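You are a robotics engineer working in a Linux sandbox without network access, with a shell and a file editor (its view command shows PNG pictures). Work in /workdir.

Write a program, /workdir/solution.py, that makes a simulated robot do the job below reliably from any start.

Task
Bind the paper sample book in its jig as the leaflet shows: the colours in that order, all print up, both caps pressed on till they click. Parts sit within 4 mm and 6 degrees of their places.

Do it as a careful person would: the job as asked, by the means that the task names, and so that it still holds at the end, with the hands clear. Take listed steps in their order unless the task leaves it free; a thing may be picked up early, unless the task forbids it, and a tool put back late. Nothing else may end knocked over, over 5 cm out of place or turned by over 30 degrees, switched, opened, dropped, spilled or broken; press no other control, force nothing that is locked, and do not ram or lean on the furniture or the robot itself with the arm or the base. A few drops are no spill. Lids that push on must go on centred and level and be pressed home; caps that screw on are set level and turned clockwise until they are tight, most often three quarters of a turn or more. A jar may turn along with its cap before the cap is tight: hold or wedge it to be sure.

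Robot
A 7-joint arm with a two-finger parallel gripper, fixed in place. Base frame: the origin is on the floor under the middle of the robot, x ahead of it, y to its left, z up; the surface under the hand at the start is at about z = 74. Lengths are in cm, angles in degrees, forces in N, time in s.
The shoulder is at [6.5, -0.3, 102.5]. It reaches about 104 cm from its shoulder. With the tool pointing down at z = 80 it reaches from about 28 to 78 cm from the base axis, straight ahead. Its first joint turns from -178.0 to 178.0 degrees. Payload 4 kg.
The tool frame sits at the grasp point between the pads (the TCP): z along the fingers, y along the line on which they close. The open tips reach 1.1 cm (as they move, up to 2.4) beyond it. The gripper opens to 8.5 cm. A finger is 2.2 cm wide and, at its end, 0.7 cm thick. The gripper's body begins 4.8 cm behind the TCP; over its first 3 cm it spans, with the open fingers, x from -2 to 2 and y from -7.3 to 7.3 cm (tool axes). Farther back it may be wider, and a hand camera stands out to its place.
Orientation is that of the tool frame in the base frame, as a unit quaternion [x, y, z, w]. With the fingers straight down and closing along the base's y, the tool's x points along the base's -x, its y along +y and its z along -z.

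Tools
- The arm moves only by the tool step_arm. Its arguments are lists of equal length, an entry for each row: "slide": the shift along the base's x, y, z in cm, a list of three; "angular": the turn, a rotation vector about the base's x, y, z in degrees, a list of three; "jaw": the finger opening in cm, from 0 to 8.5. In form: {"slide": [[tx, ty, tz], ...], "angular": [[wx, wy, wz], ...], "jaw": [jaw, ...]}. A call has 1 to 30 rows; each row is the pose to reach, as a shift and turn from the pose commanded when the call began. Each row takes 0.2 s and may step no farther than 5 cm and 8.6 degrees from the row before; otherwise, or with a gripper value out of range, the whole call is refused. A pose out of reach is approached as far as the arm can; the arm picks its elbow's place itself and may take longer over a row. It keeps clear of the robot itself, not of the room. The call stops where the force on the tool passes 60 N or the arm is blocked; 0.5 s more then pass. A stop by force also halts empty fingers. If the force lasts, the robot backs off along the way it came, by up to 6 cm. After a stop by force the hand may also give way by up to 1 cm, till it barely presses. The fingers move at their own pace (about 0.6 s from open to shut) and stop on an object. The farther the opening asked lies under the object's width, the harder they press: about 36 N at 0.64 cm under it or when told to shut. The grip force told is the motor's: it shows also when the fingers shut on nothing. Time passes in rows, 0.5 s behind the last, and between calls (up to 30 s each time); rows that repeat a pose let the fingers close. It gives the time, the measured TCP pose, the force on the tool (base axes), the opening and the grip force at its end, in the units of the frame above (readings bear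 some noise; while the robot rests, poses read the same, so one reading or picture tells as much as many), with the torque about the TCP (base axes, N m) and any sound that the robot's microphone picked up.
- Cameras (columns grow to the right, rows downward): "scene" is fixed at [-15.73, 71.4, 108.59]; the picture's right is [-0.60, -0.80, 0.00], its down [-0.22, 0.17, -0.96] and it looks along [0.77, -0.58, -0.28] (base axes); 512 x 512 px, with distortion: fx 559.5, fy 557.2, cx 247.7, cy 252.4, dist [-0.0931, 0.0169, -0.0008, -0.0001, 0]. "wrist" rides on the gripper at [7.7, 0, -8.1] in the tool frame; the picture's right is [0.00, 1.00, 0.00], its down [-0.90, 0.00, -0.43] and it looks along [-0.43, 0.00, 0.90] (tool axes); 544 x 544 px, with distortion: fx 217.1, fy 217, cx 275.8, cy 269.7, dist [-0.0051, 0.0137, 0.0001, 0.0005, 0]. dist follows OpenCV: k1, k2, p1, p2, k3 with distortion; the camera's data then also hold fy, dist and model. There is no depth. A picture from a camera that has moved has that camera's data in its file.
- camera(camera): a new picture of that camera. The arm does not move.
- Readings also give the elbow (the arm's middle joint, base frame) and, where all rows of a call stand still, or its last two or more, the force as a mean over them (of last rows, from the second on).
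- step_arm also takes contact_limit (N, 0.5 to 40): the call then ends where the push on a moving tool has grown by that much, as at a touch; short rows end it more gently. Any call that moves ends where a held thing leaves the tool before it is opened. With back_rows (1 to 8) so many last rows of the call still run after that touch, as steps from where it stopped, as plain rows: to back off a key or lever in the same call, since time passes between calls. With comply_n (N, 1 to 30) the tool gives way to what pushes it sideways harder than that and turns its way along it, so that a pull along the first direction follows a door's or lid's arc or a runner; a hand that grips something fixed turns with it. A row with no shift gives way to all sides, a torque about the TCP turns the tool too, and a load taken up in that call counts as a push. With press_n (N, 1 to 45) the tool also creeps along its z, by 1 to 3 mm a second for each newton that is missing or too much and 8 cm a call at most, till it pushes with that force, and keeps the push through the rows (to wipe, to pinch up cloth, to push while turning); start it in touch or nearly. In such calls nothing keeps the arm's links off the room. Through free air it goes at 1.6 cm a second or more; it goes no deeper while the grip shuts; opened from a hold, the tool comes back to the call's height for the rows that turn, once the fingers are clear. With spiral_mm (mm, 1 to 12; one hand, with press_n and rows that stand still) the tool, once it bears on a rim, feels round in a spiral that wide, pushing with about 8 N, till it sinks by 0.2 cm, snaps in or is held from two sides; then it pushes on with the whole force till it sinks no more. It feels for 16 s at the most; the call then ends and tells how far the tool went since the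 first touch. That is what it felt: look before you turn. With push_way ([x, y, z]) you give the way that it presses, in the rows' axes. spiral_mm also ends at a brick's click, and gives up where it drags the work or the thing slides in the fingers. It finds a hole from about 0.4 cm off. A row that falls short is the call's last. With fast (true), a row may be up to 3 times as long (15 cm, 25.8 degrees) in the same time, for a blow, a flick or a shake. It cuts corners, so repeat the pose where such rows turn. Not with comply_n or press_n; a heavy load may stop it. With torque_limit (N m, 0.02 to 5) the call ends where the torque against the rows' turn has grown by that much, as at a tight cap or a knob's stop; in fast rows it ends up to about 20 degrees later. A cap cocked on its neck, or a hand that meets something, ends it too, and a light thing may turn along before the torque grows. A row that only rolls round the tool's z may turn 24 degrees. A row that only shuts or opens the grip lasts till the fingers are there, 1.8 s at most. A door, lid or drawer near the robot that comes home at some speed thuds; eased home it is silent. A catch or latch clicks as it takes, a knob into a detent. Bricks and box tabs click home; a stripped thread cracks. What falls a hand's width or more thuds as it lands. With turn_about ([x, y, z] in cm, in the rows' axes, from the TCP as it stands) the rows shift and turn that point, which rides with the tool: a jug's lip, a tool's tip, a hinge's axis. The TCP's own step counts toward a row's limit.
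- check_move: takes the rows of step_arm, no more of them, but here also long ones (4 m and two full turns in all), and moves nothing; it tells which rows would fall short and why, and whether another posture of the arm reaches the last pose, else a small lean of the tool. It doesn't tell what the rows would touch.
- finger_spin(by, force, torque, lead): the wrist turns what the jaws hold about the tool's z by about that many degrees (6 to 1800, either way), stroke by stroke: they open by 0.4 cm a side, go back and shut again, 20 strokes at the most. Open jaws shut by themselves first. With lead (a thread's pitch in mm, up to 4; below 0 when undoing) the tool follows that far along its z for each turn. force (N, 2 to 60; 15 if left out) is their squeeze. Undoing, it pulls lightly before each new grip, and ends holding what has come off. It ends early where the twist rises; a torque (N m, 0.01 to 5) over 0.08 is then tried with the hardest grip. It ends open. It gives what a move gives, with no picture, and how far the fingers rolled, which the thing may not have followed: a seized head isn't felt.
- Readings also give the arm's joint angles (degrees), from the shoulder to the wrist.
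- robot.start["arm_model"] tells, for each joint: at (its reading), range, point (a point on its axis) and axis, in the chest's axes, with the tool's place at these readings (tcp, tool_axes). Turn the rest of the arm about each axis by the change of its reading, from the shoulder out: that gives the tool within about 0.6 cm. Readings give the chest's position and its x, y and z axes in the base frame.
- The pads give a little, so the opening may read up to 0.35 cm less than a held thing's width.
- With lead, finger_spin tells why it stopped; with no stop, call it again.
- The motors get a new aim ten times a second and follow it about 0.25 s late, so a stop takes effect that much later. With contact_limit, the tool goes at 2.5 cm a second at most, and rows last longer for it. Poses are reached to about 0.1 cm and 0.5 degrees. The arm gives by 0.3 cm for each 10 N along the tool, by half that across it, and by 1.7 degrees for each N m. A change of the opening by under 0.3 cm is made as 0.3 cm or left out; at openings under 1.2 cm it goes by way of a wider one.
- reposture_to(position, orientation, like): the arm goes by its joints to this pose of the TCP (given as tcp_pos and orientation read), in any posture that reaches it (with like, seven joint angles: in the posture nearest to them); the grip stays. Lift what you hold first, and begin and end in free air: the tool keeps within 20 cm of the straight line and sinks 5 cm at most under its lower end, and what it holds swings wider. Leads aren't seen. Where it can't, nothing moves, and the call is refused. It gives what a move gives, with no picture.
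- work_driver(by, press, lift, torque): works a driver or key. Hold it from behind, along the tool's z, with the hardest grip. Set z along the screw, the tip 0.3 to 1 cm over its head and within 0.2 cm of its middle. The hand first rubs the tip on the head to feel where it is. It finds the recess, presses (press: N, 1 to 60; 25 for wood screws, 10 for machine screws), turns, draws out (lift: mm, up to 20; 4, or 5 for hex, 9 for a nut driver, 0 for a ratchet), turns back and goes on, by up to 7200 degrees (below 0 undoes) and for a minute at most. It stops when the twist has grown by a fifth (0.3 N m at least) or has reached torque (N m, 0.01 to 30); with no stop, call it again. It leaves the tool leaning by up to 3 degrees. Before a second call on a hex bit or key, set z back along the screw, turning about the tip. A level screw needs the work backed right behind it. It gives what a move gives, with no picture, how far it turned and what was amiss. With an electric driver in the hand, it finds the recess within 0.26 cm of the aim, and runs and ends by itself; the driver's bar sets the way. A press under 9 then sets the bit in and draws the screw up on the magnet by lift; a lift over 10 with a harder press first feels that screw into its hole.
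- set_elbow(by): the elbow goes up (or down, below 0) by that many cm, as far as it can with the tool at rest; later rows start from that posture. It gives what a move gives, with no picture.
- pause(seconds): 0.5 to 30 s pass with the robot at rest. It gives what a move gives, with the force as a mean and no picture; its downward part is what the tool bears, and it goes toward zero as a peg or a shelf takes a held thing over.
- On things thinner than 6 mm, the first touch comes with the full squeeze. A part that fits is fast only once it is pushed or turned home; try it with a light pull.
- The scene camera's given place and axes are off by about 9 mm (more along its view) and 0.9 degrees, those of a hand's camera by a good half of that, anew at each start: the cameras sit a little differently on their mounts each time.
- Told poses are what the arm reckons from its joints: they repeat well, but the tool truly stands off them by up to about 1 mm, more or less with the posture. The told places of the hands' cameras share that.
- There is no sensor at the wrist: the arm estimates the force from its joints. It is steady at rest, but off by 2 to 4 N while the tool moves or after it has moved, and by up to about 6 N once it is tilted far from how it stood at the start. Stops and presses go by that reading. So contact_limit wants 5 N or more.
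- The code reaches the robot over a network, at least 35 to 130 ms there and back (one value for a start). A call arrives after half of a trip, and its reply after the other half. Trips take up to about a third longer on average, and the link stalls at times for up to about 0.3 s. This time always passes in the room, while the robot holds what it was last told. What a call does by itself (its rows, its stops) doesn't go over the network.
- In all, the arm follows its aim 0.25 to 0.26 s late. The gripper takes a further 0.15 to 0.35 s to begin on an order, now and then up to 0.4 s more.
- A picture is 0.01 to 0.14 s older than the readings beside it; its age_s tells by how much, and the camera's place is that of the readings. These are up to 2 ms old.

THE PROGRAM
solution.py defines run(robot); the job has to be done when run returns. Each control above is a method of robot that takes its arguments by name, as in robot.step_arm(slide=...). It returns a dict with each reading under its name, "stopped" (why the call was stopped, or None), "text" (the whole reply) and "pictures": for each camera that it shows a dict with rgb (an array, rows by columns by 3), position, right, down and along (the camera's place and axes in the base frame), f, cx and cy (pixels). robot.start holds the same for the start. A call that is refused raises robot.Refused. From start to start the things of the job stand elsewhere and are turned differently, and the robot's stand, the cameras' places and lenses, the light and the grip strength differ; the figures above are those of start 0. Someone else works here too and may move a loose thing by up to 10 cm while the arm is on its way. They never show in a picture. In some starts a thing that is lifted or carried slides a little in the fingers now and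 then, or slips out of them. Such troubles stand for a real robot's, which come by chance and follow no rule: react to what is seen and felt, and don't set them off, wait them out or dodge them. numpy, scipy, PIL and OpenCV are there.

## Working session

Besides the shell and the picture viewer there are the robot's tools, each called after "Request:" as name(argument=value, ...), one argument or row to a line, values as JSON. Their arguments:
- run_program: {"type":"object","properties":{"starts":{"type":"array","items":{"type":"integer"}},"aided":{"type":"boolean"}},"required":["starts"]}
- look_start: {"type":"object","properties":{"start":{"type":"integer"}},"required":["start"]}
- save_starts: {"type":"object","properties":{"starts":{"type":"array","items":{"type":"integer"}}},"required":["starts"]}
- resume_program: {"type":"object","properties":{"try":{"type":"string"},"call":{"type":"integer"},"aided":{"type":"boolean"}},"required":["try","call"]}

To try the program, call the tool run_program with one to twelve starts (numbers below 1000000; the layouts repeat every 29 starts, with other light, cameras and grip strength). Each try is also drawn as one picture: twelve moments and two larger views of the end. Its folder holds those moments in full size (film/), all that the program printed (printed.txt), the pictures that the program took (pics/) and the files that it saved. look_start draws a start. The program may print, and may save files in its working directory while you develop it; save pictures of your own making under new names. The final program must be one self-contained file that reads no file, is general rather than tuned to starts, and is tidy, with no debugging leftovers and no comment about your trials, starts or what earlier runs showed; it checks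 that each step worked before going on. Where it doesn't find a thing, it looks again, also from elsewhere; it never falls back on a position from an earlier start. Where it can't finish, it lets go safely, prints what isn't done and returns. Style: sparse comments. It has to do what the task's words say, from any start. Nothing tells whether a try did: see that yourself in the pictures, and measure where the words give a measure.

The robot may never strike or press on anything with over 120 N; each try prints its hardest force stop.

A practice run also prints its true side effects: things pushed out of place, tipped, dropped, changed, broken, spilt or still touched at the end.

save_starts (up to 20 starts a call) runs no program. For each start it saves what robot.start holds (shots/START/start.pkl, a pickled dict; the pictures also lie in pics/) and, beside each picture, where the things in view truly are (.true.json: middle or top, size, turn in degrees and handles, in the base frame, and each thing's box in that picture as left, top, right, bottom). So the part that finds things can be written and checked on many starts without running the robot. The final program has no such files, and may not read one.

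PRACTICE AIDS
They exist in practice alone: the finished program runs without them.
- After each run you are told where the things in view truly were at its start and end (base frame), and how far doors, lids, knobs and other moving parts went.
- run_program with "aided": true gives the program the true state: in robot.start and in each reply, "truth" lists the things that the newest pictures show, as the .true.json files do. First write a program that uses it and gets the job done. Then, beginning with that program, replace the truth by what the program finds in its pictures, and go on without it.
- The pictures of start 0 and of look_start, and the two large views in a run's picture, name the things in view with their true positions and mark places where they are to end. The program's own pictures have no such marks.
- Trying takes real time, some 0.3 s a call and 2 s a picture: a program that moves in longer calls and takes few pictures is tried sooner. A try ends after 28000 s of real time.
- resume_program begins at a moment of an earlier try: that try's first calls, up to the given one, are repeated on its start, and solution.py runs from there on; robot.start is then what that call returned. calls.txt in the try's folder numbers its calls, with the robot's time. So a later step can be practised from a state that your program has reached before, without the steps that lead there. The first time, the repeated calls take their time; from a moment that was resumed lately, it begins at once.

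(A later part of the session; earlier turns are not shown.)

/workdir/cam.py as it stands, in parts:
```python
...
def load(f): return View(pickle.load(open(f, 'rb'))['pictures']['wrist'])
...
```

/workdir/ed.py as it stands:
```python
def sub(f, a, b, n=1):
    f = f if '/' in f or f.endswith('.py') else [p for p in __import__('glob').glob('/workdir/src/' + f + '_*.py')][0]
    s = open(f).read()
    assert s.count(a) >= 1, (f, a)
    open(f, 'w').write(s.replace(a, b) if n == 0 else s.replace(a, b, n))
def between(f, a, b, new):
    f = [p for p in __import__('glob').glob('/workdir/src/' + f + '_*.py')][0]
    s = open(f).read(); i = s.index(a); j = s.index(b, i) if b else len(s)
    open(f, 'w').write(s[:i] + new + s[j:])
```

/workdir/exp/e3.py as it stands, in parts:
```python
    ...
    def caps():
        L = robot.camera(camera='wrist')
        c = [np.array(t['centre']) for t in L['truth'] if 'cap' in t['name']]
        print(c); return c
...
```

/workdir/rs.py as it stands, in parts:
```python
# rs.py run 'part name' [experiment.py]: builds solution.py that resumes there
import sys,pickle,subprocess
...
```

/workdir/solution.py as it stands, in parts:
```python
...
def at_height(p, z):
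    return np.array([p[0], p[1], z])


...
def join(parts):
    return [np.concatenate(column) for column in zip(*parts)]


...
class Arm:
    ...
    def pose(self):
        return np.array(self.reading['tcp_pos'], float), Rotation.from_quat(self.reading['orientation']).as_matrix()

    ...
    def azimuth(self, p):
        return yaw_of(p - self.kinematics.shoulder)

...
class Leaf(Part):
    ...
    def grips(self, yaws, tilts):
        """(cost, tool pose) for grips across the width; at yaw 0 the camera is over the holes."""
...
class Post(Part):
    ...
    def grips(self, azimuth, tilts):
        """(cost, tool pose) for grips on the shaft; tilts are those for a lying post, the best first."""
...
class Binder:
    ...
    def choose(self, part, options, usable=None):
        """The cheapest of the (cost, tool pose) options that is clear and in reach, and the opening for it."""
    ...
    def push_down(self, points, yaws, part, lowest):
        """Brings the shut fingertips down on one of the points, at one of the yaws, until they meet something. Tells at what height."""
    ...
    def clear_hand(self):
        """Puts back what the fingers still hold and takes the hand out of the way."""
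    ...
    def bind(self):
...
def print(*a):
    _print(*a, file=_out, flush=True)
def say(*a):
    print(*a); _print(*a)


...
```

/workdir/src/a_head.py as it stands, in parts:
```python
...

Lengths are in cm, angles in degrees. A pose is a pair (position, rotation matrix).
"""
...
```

```bash
cd /workdir && cat > src/z_run.py <<'EOF'


def run(robot):
    binder = Binder(robot)
    try:
        binder.bind()
    except Exception as error:
        with suppress(Exception):
            binder.clear_hand()
        undone = ', '.join(part.name for part in binder.bench.parts if not part.fitted) or 'squaring the book'
        say(f'Gave up: {error}. Not done: {undone}.')
    else:
        say('The book is bound.')
EOF
python3 - <<'EOF'
import sys; sys.path.insert(0, '/workdir')
from ed import sub
sub('h', """            except Trouble as trouble:
                say(f'{part.name}: {trouble}')
""", """            except (Trouble, ValueError) as trouble:
                say(f'{part.name}: {trouble}')
""")
EOF
cat > final.py <<'EOF'
"""Builds solution.py from src without the debug prints, and lints it a little."""
import ast, glob, re, collections
src = ''.join(open(f).read() for f in sorted(glob.glob('/workdir/src/[a-z]_*.py')))
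lines = src.split('\n')
drop = set()
for node in ast.walk(ast.parse(src)):
    if isinstance(node, ast.Expr) and isinstance(node.value, ast.Call) and getattr(node.value.func, 'id', '') == 'print':
        drop |= set(range(node.lineno - 1, node.end_lineno))
out = '\n'.join(l for i, l in enumerate(lines) if i not in drop)
out = re.sub(r'\bsay\(', 'print(', out)
tree = ast.parse(out)
open('/workdir/solution.py', 'w').write(out)
for i, l in enumerate(out.split('\n')):
    if len(l) > 120: print('long', i + 1)
for fn in ast.walk(tree):
    if isinstance(fn, ast.FunctionDef):
        st = {n.id for n in ast.walk(fn) if isinstance(n, ast.Name) and isinstance(n.ctx, ast.Store)} | {a.arg for a in fn.args.args}
        ld = {n.id for n in ast.walk(fn) if isinstance(n, ast.Name) and isinstance(n.ctx, ast.Load)}
        un = st - ld - {'_', 'self'}
        if un: print('unused in', fn.name, un)
words = collections.Counter(re.findall(r'\w+', out))
for n in ast.walk(tree):
    if isinstance(n, (ast.FunctionDef, ast.ClassDef)) and words[n.name] < 2: print('never used', n.name)
    if isinstance(n, ast.Name) and n.id.isupper() and words[n.id] < 2: print('never used', n.id)
import builtins, symtable
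top = symtable.symtable(out, 'solution.py', 'exec')
known = {s.get_name() for s in top.get_symbols() if s.is_assigned() or s.is_imported() or s.is_namespace()} | set(dir(builtins))
def walk(t):
    for s in t.get_symbols():
        if s.is_global() and s.is_referenced() and s.get_name() not in known: print('undefined', t.get_name(), s.get_name())
    for c in t.get_children(): walk(c)
walk(top)
print(len(out.split('\n')), 'lines')
EOF
python3 final.py; grep -n "print(" solution.py; grep -n "#" solution.py
```

```text
unused in by_hue {'span'}
unused in channel {'pose'}
unused in channel {'pose'}
unused in fit_cap {'bench'}
unused in press_home {'top'}
never used run
undefined top self
undefined top self
undefined top self
2095 lines
2076:                print(f'{part.name}: {trouble}')
2092:        print(f'Gave up: {error}. Not done: {undone}.')
2094:        print('The book is bound.')
15:# The leaflet's order, from the bottom up, with each leaf's colour beside the tray's wood.
297:        # A side face that shows as a sliver blurs the top's edge.
1471:    # Handling that all parts share. held is the pose of the part in the tool frame.
1651:    # Posts
1729:    # Leaves
1889:    # Caps
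1991:    # The job
```

```bash
cd /workdir && python3 - <<'EOF'
import sys; sys.path.insert(0, '/workdir')
from ed import sub
sub('h', """        arm, bench, number = self.arm, self.bench, self.bench.caps.index(cap)

        def plan():
            return self.choose(cap, cap.grips(arm.azimuth(cap.pose[0]), (0, 12, 24, 36, 48)),""", """        arm, number = self.arm, self.bench.caps.index(cap)

        def plan():
            return self.choose(cap, cap.grips(arm.azimuth(cap.pose[0]), (0, 12, 24, 36, 48)),""")
sub('h', """        top = self.push_down([at_height(cap.pose[0], bench.tip_z + 0.7)], range(0, 360, 30), cap, bench.tip_z)
        print('cap top', top - bench.tip_z, arm.clicked)
""", """        self.push_down([at_height(cap.pose[0], bench.tip_z + 0.7)], range(0, 360, 30), cap, bench.tip_z)
        print('cap top', arm.pose[0], arm.clicked)
""")
EOF
python3 final.py; cp solution.py final_v1.py
```

```text
unused in by_hue {'span'}
unused in channel {'pose'}
unused in channel {'pose'}
never used run
undefined top self
undefined top self
undefined top self
2095 lines
```

Request:
run_program(
  starts=[100,101,102,103,104,105],
)

```text
start 100: the program ran to its end; ended at 822 s after 566 calls; force stops 0; side effects: none; picture: runs/035_start100/film.png
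truly, at the start (base frame, cm): binding jig middle [54.0, 15.8, 76.3], turned 63.0 degrees; grey punched board middle [34.0, 22.0, 76.0], turned -45.0 degrees; purple sample pad middle [78.2, -8.8, 76.2], turned -45.0 degrees; blue sample pad middle [36.1, 46.7, 76.2], turned -45.0 degrees; green sample pad middle [73.6, 9.3, 76.2], turned -45.0 degrees; yellow sample pad middle [22.7, 33.3, 76.2], turned -45.0 degrees; orange sample pad middle [66.9, 2.5, 76.2], turned -45.0 degrees; red sample pad middle [40.7, 28.7, 76.2], turned -45.0 degrees; pink sample pad middle [84.9, -2.1, 76.2], turned -45.0 degrees; white sample pad middle [29.4, 40.0, 76.2], turned -45.0 degrees; black title board middle [47.4, 35.4, 76.0], turned -45.0 degrees; brass binding post middle [58.8, -3.5, 79.0], turned -45.0 degrees; brass binding post middle [63.0, -7.7, 79.0], turned -45.0 degrees; brass post cap middle [62.9, -14.1, 75.8], turned -55.0 degrees; brass post cap middle [66.1, -11.2, 75.8], turned 96.0 degrees; address label middle [11.6, 68.9, 81.6], turned -45.0 degrees
truly, at the end (base frame, cm): binding jig middle [54.0, 15.8, 76.3], turned 63.0 degrees; grey punched board middle [54.1, 15.9, 77.5], turned 63.0 degrees; purple sample pad middle [54.0, 15.9, 78.0], turned 63.0 degrees; blue sample pad middle [54.1, 15.9, 78.7], turned 63.0 degrees; green sample pad middle [54.1, 15.9, 79.4], turned 63.0 degrees; yellow sample pad middle [54.1, 15.9, 80.1], turned 63.0 degrees; orange sample pad middle [54.1, 15.9, 80.8], turned 63.0 degrees; red sample pad middle [54.1, 15.9, 81.5], turned 63.0 degrees; pink sample pad middle [54.1, 15.9, 82.2], turned 63.0 degrees; white sample pad middle [54.1, 15.9, 82.9], turned 63.0 degrees; black title board middle [54.2, 15.9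, 83.4], turned 63.0 degrees; brass post cap middle [50.1, 11.7, 84.3], turned -26.0 degrees; brass post cap middle [53.1, 10.2, 84.3], turned 120.0 degrees; sample book board middle [53.8, 15.6, 74.9], turned -45.0 degrees; sample book leaflet middle [70.9, 46.5, 87.3], turned -48.0 degrees
truly, parts that move: brown mailer right inner wall turns from 90 (shut) to 0 (open) degrees: -0 at the start, -0 to -0 on the way, -0 at the end
The book is bound.

start 101: the program ran to its end; ended at 1153 s after 763 calls; force stops 0; side effects: none; picture: runs/035_start101/film.png
truly, at the start (base frame, cm): binding jig middle [67.1, 34.3, 76.3], turned 86.0 degrees; grey punched board middle [37.5, 32.6, 76.0], turned -45.0 degrees; purple sample pad middle [81.7, 1.8, 76.2], turned -45.0 degrees; blue sample pad middle [39.7, 57.3, 76.2], turned -45.0 degrees; green sample pad middle [77.1, 19.9, 76.2], turned -45.0 degrees; yellow sample pad middle [26.2, 43.9, 76.2], turned -45.0 degrees; orange sample pad middle [70.4, 13.2, 76.2], turned -45.0 degrees; red sample pad middle [44.3, 39.3, 76.2], turned -45.0 degrees; pink sample pad middle [88.5, 8.6, 76.2], turned -45.0 degrees; white sample pad middle [33.0, 50.6, 76.2], turned -45.0 degrees; black title board middle [51.0, 46.0, 76.0], turned -45.0 degrees; brass binding post middle [62.3, 7.1, 79.0], turned -45.0 degrees; brass binding post middle [66.5, 2.9, 79.0], turned -45.0 degrees; brass post cap middle [92.7, 12.4, 75.8], turned 40.0 degrees; brass post cap middle [66.4, 9.1, 75.8], turned -50.0 degrees; sample book board middle [57.3, 26.2, 74.9], turned -45.0 degrees
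truly, at the end (base frame, cm): binding jig middle [67.1, 34.3, 76.3], turned 86.0 degrees; grey punched board middle [67.1, 34.4, 77.5], turned 87.0 degrees; purple sample pad middle [67.1, 34.3, 78.0], turned 87.0 degrees; blue sample pad middle [67.1, 34.4, 78.7], turned 87.0 degrees; green sample pad middle [67.2, 34.3, 79.4], turned 86.0 degrees; yellow sample pad middle [67.1, 34.3, 80.1], turned 87.0 degrees; orange sample pad middle [67.1, 34.4, 80.8], turned 87.0 degrees; red sample pad middle [67.2, 34.4, 81.5], turned 87.0 degrees; pink sample pad middle [67.2, 34.4, 82.2], turned 87.0 degrees; white sample pad middle [67.2, 34.4, 82.9], turned 87.0 degrees; black title board middle [67.2, 34.4, 83.4], turned 87.0 degrees; brass post cap middle [68.5, 28.7, 84.3], turned 117.0 degrees; brass post cap middle [65.1, 28.9, 84.3], turned -33.0 degrees; sample book board middle [57.3, 26.2, 74.9], turned -45.0 degrees; sample book leaflet middle [77.0, 56.5, 87.3], turned -45.0 degrees
green: it slipped out of the fingers
orange: it slipped out of the fingers
first cap: it slipped out of the fingers
The book is bound.

start 102: the program ran to its end; ended at 939 s after 666 calls; force stops 0; side effects: none; picture: runs/035_start102/film.png
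truly, at the start (base frame, cm): binding jig middle [54.4, 9.6, 76.3], turned 137.0 degrees; grey punched board middle [41.1, 29.1, 76.0], turned -45.0 degrees; purple sample pad middle [85.3, -1.7, 76.2], turned -45.0 degrees; blue sample pad middle [43.2, 53.8, 76.2], turned -45.0 degrees; green sample pad middle [80.7, 16.3, 76.2], turned -45.0 degrees; yellow sample pad middle [29.8, 40.4, 76.2], turned -45.0 degrees; orange sample pad middle [74.0, 9.6, 76.2], turned -45.0 degrees; red sample pad middle [47.8, 35.8, 76.2], turned -45.0 degrees; pink sample pad middle [92.0, 5.0, 76.2], turned -45.0 degrees; white sample pad middle [36.5, 47.1, 76.2], turned -45.0 degrees; black title board middle [54.5, 42.5, 76.0], turned -45.0 degrees; brass binding post middle [65.8, 3.6, 79.0], turned -45.0 degrees; brass binding post middle [70.1, -0.6, 79.0], turned -45.0 degrees; brass post cap middle [77.7, -18.0, 74.6], turned 139.0 degrees; brass post cap middle [63.9, 18.5, 75.8], turned -158.0 degrees; address label middle [18.7, 75.9, 81.6], turned -45.0 degrees
truly, at the end (base frame, cm): binding jig middle [54.4, 9.6, 76.3], turned 138.0 degrees; grey punched board middle [54.4, 9.6, 77.5], turned 138.0 degrees; purple sample pad middle [54.5, 9.6, 78.0], turned 138.0 degrees; blue sample pad middle [54.5, 9.6, 78.7], turned 138.0 degrees; green sample pad middle [54.4, 9.6, 79.4], turned 138.0 degrees; yellow sample pad middle [54.5, 9.6, 80.1], turned 138.0 degrees; orange sample pad middle [54.5, 9.6, 80.8], turned 138.0 degrees; red sample pad middle [54.5, 9.6, 81.5], turned 138.0 degrees; pink sample pad middle [54.5, 9.6, 82.2], turned 138.0 degrees; white sample pad middle [54.5, 9.6, 82.9], turned 138.0 degrees; black title board middle [54.5, 9.6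, 83.4], turned 138.0 degrees; brass post cap middle [59.7, 7.2, 84.3], turned 101.0 degrees; brass post cap middle [57.4, 4.6, 84.3], turned -170.0 degrees; sample book board middle [60.9, 22.7, 74.9], turned -45.0 degrees
purple: it slipped out of the fingers
pink: it slipped out of the fingers
The book is bound.

start 103: the program ran to its end; ended at 1031 s after 686 calls; force stops 0; side effects: none; picture: runs/035_start103/film.png
truly, at the start (base frame, cm): binding jig middle [44.4, 18.4, 76.3], turned 53.0 degrees; grey punched board middle [30.5, 32.6, 76.0], turned -45.0 degrees; purple sample pad middle [74.7, 1.8, 76.2], turned -45.0 degrees; blue sample pad middle [32.6, 57.3, 76.2], turned -45.0 degrees; green sample pad middle [70.1, 19.9, 76.2], turned -45.0 degrees; yellow sample pad middle [19.2, 43.9, 76.2], turned -45.0 degrees; orange sample pad middle [63.4, 13.2, 76.2], turned -45.0 degrees; red sample pad middle [37.2, 39.3, 76.2], turned -45.0 degrees; pink sample pad middle [81.4, 8.6, 76.2], turned -45.0 degrees; white sample pad middle [25.9, 50.6, 76.2], turned -45.0 degrees; black title board middle [43.9, 46.0, 76.0], turned -45.0 degrees; brass binding post middle [55.2, 7.1, 79.0], turned -45.0 degrees; brass binding post middle [59.5, 2.9, 79.0], turned -45.0 degrees; brass post cap middle [56.4, -6.4, 74.6], turned 138.0 degrees; brass post cap middle [72.7, -12.2, 74.6], turned 100.0 degrees; sample book board middle [50.3, 26.2, 74.9], turned -45.0 degrees
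truly, at the end (base frame, cm): binding jig middle [44.4, 18.4, 76.3], turned 53.0 degrees; grey punched board middle [44.5, 18.4, 77.5], turned 53.0 degrees; purple sample pad middle [44.5, 18.4, 78.0], turned 53.0 degrees; blue sample pad middle [44.5, 18.4, 78.7], turned 53.0 degrees; green sample pad middle [44.5, 18.4, 79.4], turned 53.0 degrees; yellow sample pad middle [44.5, 18.4, 80.1], turned 53.0 degrees; orange sample pad middle [44.5, 18.4, 80.8], turned 53.0 degrees; red sample pad middle [44.6, 18.4, 81.5], turned 53.0 degrees; pink sample pad middle [44.6, 18.4, 82.2], turned 53.0 degrees; white sample pad middle [44.6, 18.4, 82.9], turned 53.0 degrees; black title board middle [44.6, 18.4, 83.4], turned 52.0 degrees; brass post cap middle [42.5, 13.0, 84.3], turned 38.0 degrees; brass post cap middle [39.8, 15.0, 84.3], turned 135.0 degrees; sample book board middle [50.3, 26.2, 74.9], turned -45.0 degrees
truly, parts that move: brown mailer right inner wall turns from 90 (shut) to 0 (open) degrees: -0 at the start, -0 to -0 on the way, -0 at the end; brown mailer right wall top turns from 90 (shut) to 0 (open) degrees: -0 at the start, -0 to -0 on the way, -0 at the end
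first cap: the first cap is not where it was
The book is bound.

start 104: the program ran to its end; ended at 1151 s after 771 calls; force stops 0; side effects: none; picture: runs/035_start104/film.png
truly, at the start (base frame, cm): binding jig middle [62.5, 9.6, 76.3], turned 42.0 degrees; grey punched board middle [44.6, 25.5, 76.0], turned -45.0 degrees; purple sample pad middle [88.8, -5.2, 76.2], turned -45.0 degrees; blue sample pad middle [46.7, 50.3, 76.2], turned -45.0 degrees; green sample pad middle [84.2, 12.8, 76.2], turned -45.0 degrees; yellow sample pad middle [33.3, 36.8, 76.2], turned -45.0 degrees; orange sample pad middle [77.5, 6.1, 76.2], turned -45.0 degrees; red sample pad middle [51.3, 32.2, 76.2], turned -45.0 degrees; pink sample pad middle [95.5, 1.5, 76.2], turned -45.0 degrees; white sample pad middle [40.0, 43.6, 76.2], turned -45.0 degrees; black title board middle [58.1, 39.0, 76.0], turned -45.0 degrees; brass binding post middle [69.4, 0.1, 79.0], turned -45.0 degrees; brass binding post middle [73.6, -4.2, 79.0], turned -45.0 degrees; brass post cap middle [85.4, -9.3, 75.8], turned -27.0 degrees; brass post cap middle [69.5, 5.6, 75.8], turned -76.0 degrees; sample book board middle [64.4, 19.2, 74.9], turned -45.0 degrees
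truly, at the end (base frame, cm): binding jig middle [62.5, 9.6, 76.3], turned 42.0 degrees; grey punched board middle [62.5, 9.7, 77.5], turned 42.0 degrees; purple sample pad middle [62.5, 9.6, 78.0], turned 42.0 degrees; blue sample pad middle [62.5, 9.6, 78.7], turned 42.0 degrees; green sample pad middle [62.6, 9.6, 79.4], turned 42.0 degrees; yellow sample pad middle [62.6, 9.6, 80.1], turned 42.0 degrees; orange sample pad middle [62.6, 9.6, 80.8], turned 42.0 degrees; red sample pad middle [62.6, 9.6, 81.5], turned 42.0 degrees; pink sample pad middle [62.6, 9.7, 82.2], turned 43.0 degrees; white sample pad middle [62.6, 9.6, 82.9], turned 42.0 degrees; black title board middle [62.6, 9.6, 83.4], turned 42.0 degrees; brass post cap middle [59.6, 4.7, 84.3], turned -15.0 degrees; brass post cap middle [57.3, 7.2, 84.3], turned -43.0 degrees; sample book board middle [64.4, 19.2, 74.9], turned -45.0 degrees
truly, parts that move: brown mailer right inner wall turns from 90 (shut) to 0 (open) degrees: -0 at the start, -0 to -0 on the way, -0 at the end
first post: it slipped out of the fingers
pink: it slipped out of the fingers
white: it slipped out of the fingers
black: it slipped out of the fingers
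black: it slipped out of the fingers
The book is bound.

start 105: the program ran to its end; ended at 938 s after 614 calls; force stops 0; side effects: none; picture: runs/035_start105/film.png
truly, at the start (base frame, cm): binding jig middle [67.7, 24.8, 76.2], turned 34.0 degrees; grey punched board middle [41.1, 22.0, 76.0], turned -45.0 degrees; purple sample pad middle [85.3, -8.8, 76.2], turned -45.0 degrees; blue sample pad middle [43.2, 46.7, 76.2], turned -45.0 degrees; green sample pad middle [80.7, 9.3, 76.2], turned -45.0 degrees; yellow sample pad middle [29.8, 33.3, 76.2], turned -45.0 degrees; orange sample pad middle [74.0, 2.5, 76.2], turned -45.0 degrees; red sample pad middle [47.8, 28.7, 76.2], turned -45.0 degrees; pink sample pad middle [92.0, -2.1, 76.2], turned -45.0 degrees; white sample pad middle [36.5, 40.0, 76.2], turned -45.0 degrees; black title board middle [54.5, 35.4, 76.0], turned -45.0 degrees; brass binding post middle [65.8, -3.5, 79.0], turned -45.0 degrees; brass binding post middle [70.1, -7.7, 79.0], turned -45.0 degrees; brass post cap middle [70.4, -15.1, 75.8], turned -138.0 degrees; brass post cap middle [74.7, -9.2, 75.8], turned -65.0 degrees; address label middle [18.7, 68.9, 81.6], turned -45.0 degrees
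truly, at the end (base frame, cm): binding jig middle [67.7, 24.8, 76.2], turned 34.0 degrees; red sample pad middle [67.7, 24.9, 81.4], turned 35.0 degrees; black title board middle [67.7, 25.0, 83.3], turned 35.0 degrees; brass post cap middle [62.2, 23.2, 84.3], turned -146.0 degrees; brass post cap middle [64.2, 20.4, 84.3], turned -39.0 degrees; sample book board middle [60.9, 15.6, 74.9], turned -45.0 degrees; sample book leaflet middle [87.3, 42.9, 87.3], turned -30.0 degrees
truly, parts that move: brown mailer right inner wall turns from 90 (shut) to 0 (open) degrees: -0 at the start, -0 to -0 on the way, -0 at the end
The book is bound.
```

View /workdir/runs/035_start105/film.png

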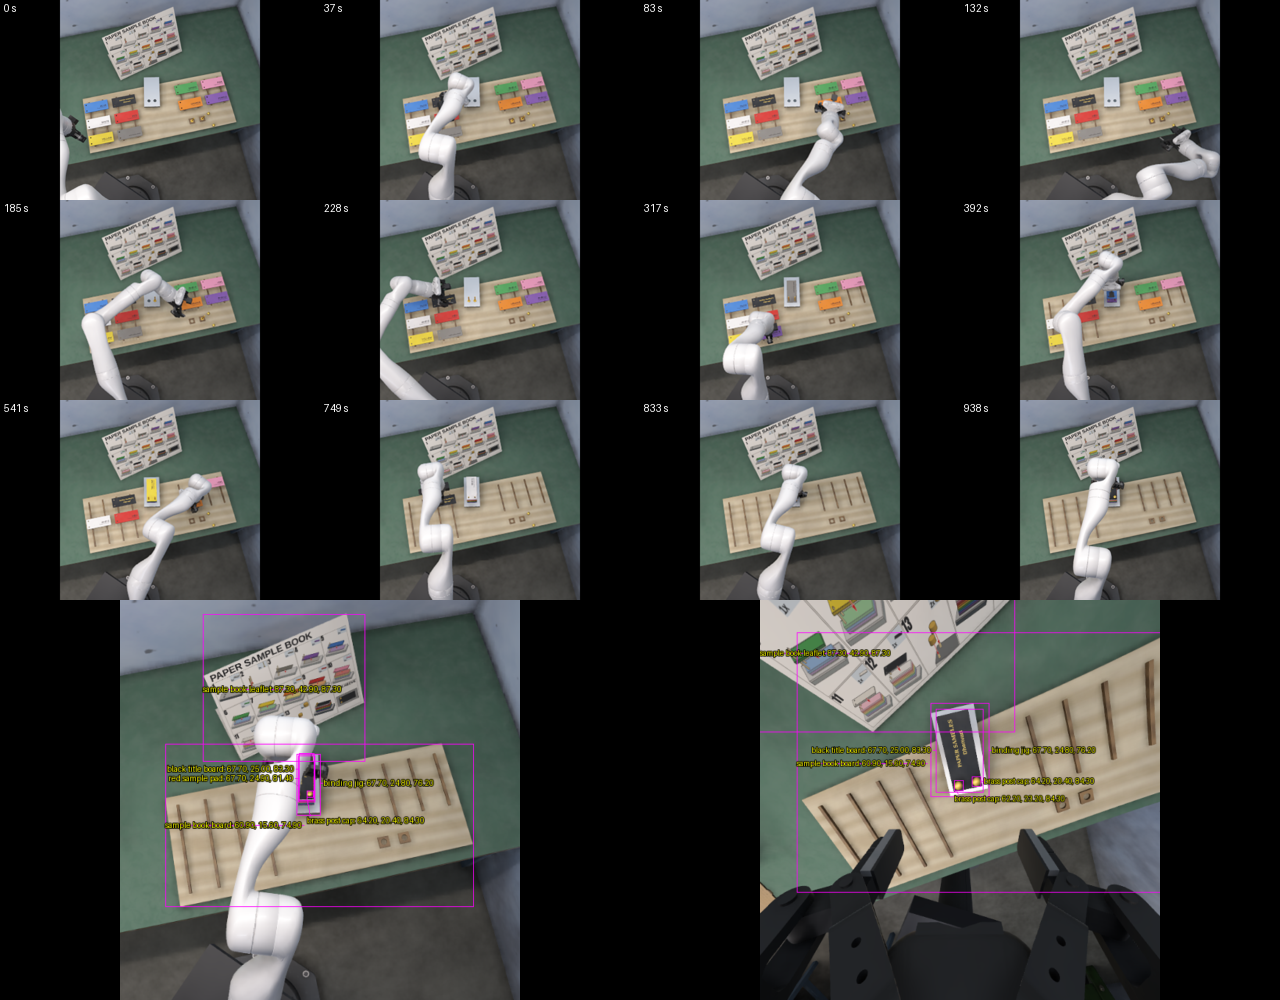

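```bash
cd /workdir; ls runs/035_start105 runs/035_start105/film; ls runs/035_start105/pics | tail -4; tail -3 runs/035_start105/calls.txt | cut -c1-250; head -c 600 runs/035_start105/printed.txt
```

```text
runs/035_start105:
calls.txt
film
film.png
pics
printed.txt
solution.py

runs/035_start105/film:
00_0s.png
01_37s.png
02_83s.png
03_132s.png
04_185s.png
05_228s.png
06_317s.png
07_392s.png
08_541s.png
09_749s.png
10_833s.png
11_938s.png
651_wrist.json
651_wrist.png
666_wrist.json
666_wrist.png
612 937.2 s step_arm
613 938.0 s step_arm
614 938.0 s camera
The book is bound.
```

```bash
cd /workdir && ls runs/035_start105/pics | grep png | tail -14 | tr '\n' ' '; python3 - <<'EOF'
from PIL import Image
import glob
ims=[]
for s in range(100,106):
    im=Image.open(f'runs/035_start{s}/film/00_0s.png'); ims.append(im)
print([i.size for i in ims])
W=ims[0].size[0]
out=Image.new('RGB',(3*500,2*500))
for k,i in enumerate(ims): out.paste(i.resize((500,500),Image.LANCZOS),(k%3*500,k//3*500))
out.save('/tmp/lf.png')
fs=sorted(glob.glob('runs/035_start105/pics/*_wrist.png'))[-12:]
out=Image.new('RGB',(4*360,3*360))
for k,f in enumerate(fs): out.paste(Image.open(f).resize((360,360),Image.LANCZOS),(k%4*360,k//4*360))
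out.save('/tmp/w.png')
EOF
```

```text
580_wrist.png 588_wrist.png 592_wrist.png 601_wrist.png 610_wrist.png 614_wrist.png 618_wrist.png 622_wrist.png 624_wrist.png 633_wrist.png 637_wrist.png 643_wrist.png 651_wrist.png 666_wrist.png [(640, 400), (640, 400), (640, 400), (640, 400), (640, 400), (640, 400)]
```

View /tmp/w.png

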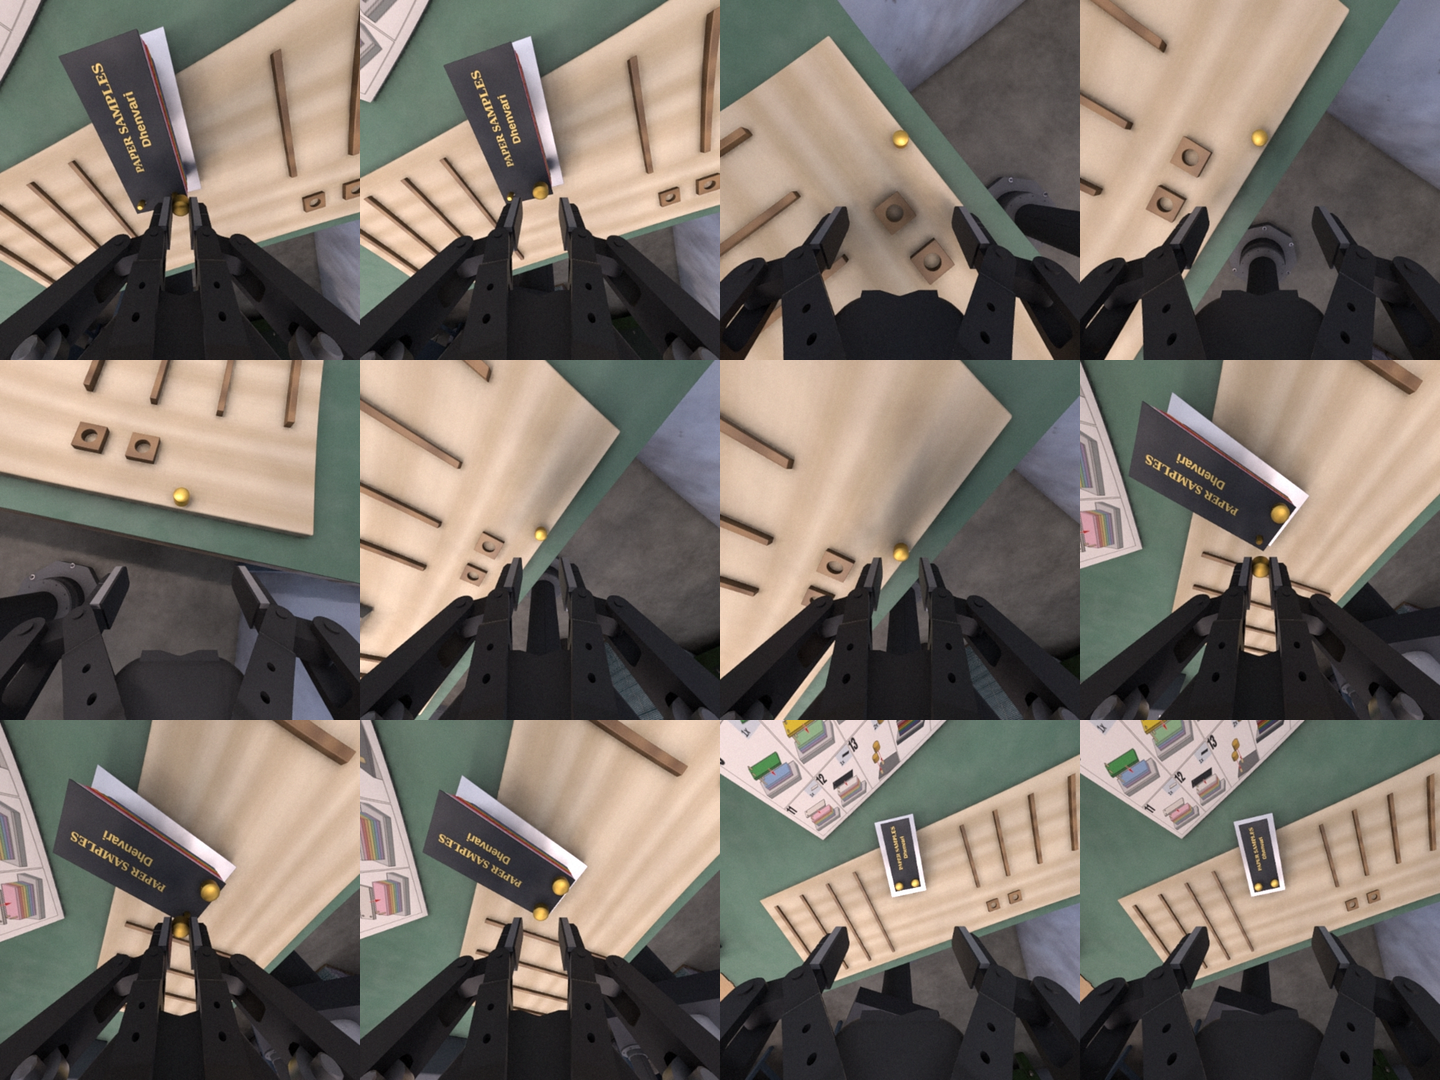

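View /tmp/lf.png

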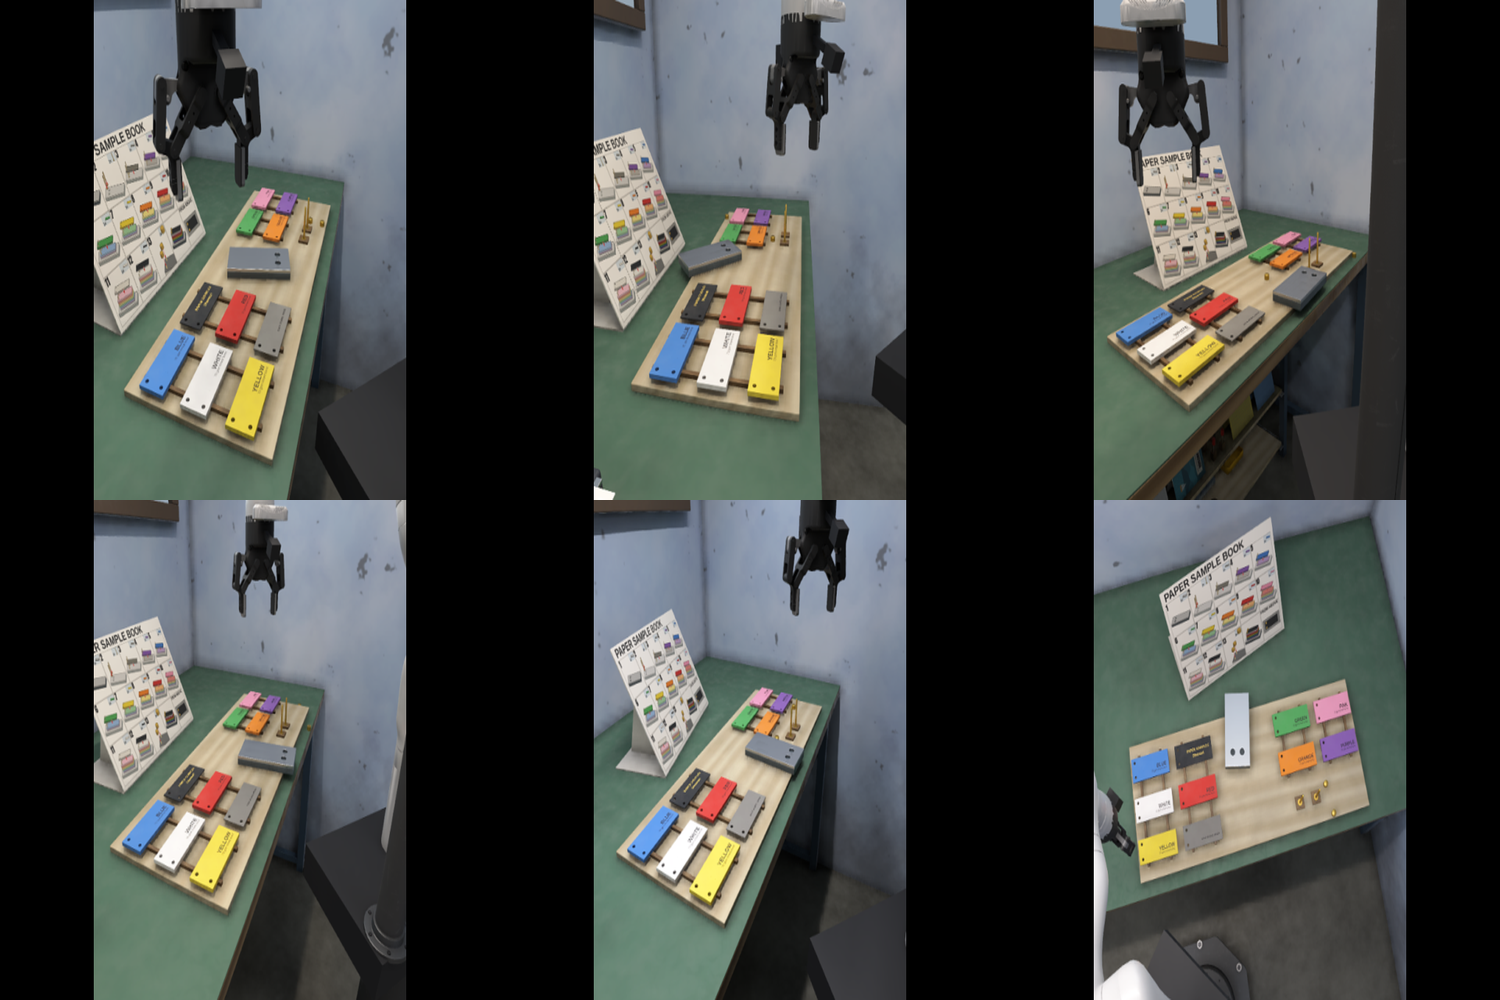

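```bash
cd /workdir && cat runs/035_start105/pics/666_wrist.json | head -c 600; cat > ver.py <<'EOF'
"""ver.py out run:x,y,yaw ... : the book's top, rectified, each time the hand leaves the jig."""
import sys, glob, json, numpy as np, cv2
rows = []
for arg in sys.argv[2:]:
    run, xy = arg.split(':'); x, y, yaw = map(float, xy.split(','))
    fs = sorted(glob.glob(f'runs/{run}/pics/*_wrist.png'), key=lambda f: int(f.split('/')[-1].split('_')[0]))
    cams = []
    last = None
    for f in fs:
        try: last = json.load(open(f[:-3] + 'json'))
        except FileNotFoundError: pass
        cams.append(last)
    c, s = np.cos(np.radians(yaw)), np.sin(np.radians(yaw))
    def chart(i, z):
        d = cams[i]; p = np.array(d['position']); R = np.array([d['right'], d['down'], d['along']])
        u, v = np.meshgrid(np.arange(-4, 4, 1 / 13), np.arange(8, -8, -1 / 13))
        P = np.stack([x + c * v + s * u, y + s * v - c * u, z + 0 * u], -1)
        L = (P - p) @ R.T
        uv = np.array([d['cx'], d['cy']]) + d['f'] * L[..., :2] / L[..., 2:]
        return cv2.remap(cv2.imread(fs[i]), uv.astype(np.float32), None, cv2.INTER_LINEAR)
    near = [c_ is not None and np.hypot(c_['position'][0] - x, c_['position'][1] - y) < 17 and c_['position'][2] < 103 for c_ in cams]
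    tiles = []
    for i in range(3, len(fs)):
        # a leaf is looked at over the posts, on them, and once more from higher up after it is let go
        z = [cams[j]['position'][2] for j in (i - 2, i - 1, i)]
        if all(near[i - 2:i + 1]) and z[1] < z[0] - 1 and z[2] > z[0] + 0.5 and np.abs(np.array(cams[i]['along']) - cams[i - 1]['along']).max() < 0.03:
            t = chart(i, min(77.7 + 0.68 * len(tiles), 83.5)); cv2.putText(t, fs[i].split('/')[-1][:-10], (2, 12), 0, 0.4, (0, 0, 255)); tiles.append(t)
    print(run, len(tiles))
    row = np.hstack(tiles[:14] + [np.zeros_like(tiles[0])] * max(0, 14 - len(tiles))); cv2.putText(row, run[-3:], (row.shape[1] - 60, 100), 0, 0.7, (255, 255, 255)); rows.append(row)
cv2.imwrite(sys.argv[1], np.vstack(rows))
EOF
python3 ver.py /tmp/v.png 035_start100:54.0,15.8,63 035_start101:67.1,34.3,86 035_start102:54.4,9.6,138 035_start103:44.4,18.4,53 035_start104:62.5,9.6,42 035_start105:67.7,24.8,34
```

```text
{"position": [67.67, 25.09, 113.26], "right": [0.3805, -0.9248, 0.0074], "down": [-0.8889, -0.3635, 0.2788], "along": [-0.2551, -0.1126, -0.9603], "f": 217.1, "cx": 275.8, "cy": 269.7, "fy": 217.0, "dist": [-0.0051, 0.0137, 0.0001, 0.0005, 0], "model": "radial", "age_s": 0.103}035_start100 11
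035_start101 11
035_start102 12
035_start103 12
035_start104 9
035_start105 11
```

View /tmp/v.png

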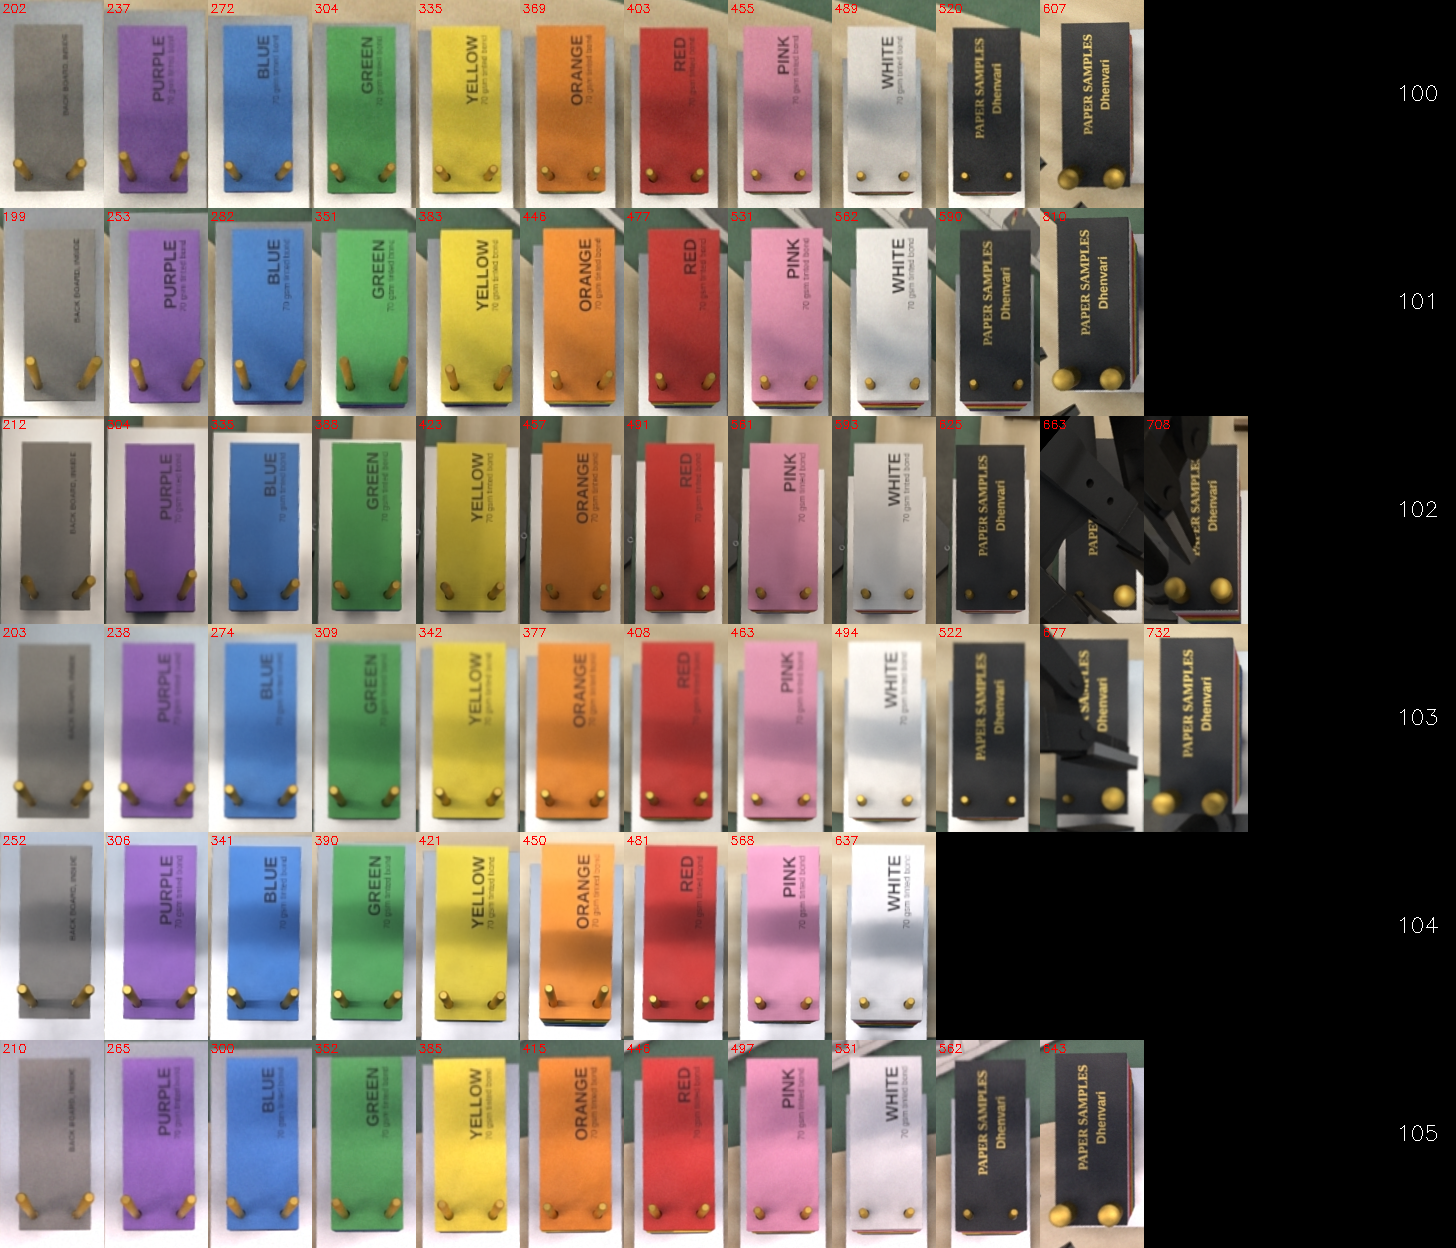

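```bash
cd /workdir && python3 - <<'EOF'
s=open('ver.py').read()
s=s.replace("    print(run, len(tiles))", "    tiles = tiles[:13] + [chart(len(fs) - 1, 83.5)]\n    print(run, len(tiles))")
open('ver.py','w').write(s)
EOF
python3 ver.py /tmp/v.png 035_start104:62.5,9.6,42
```

```text
035_start104 10
```

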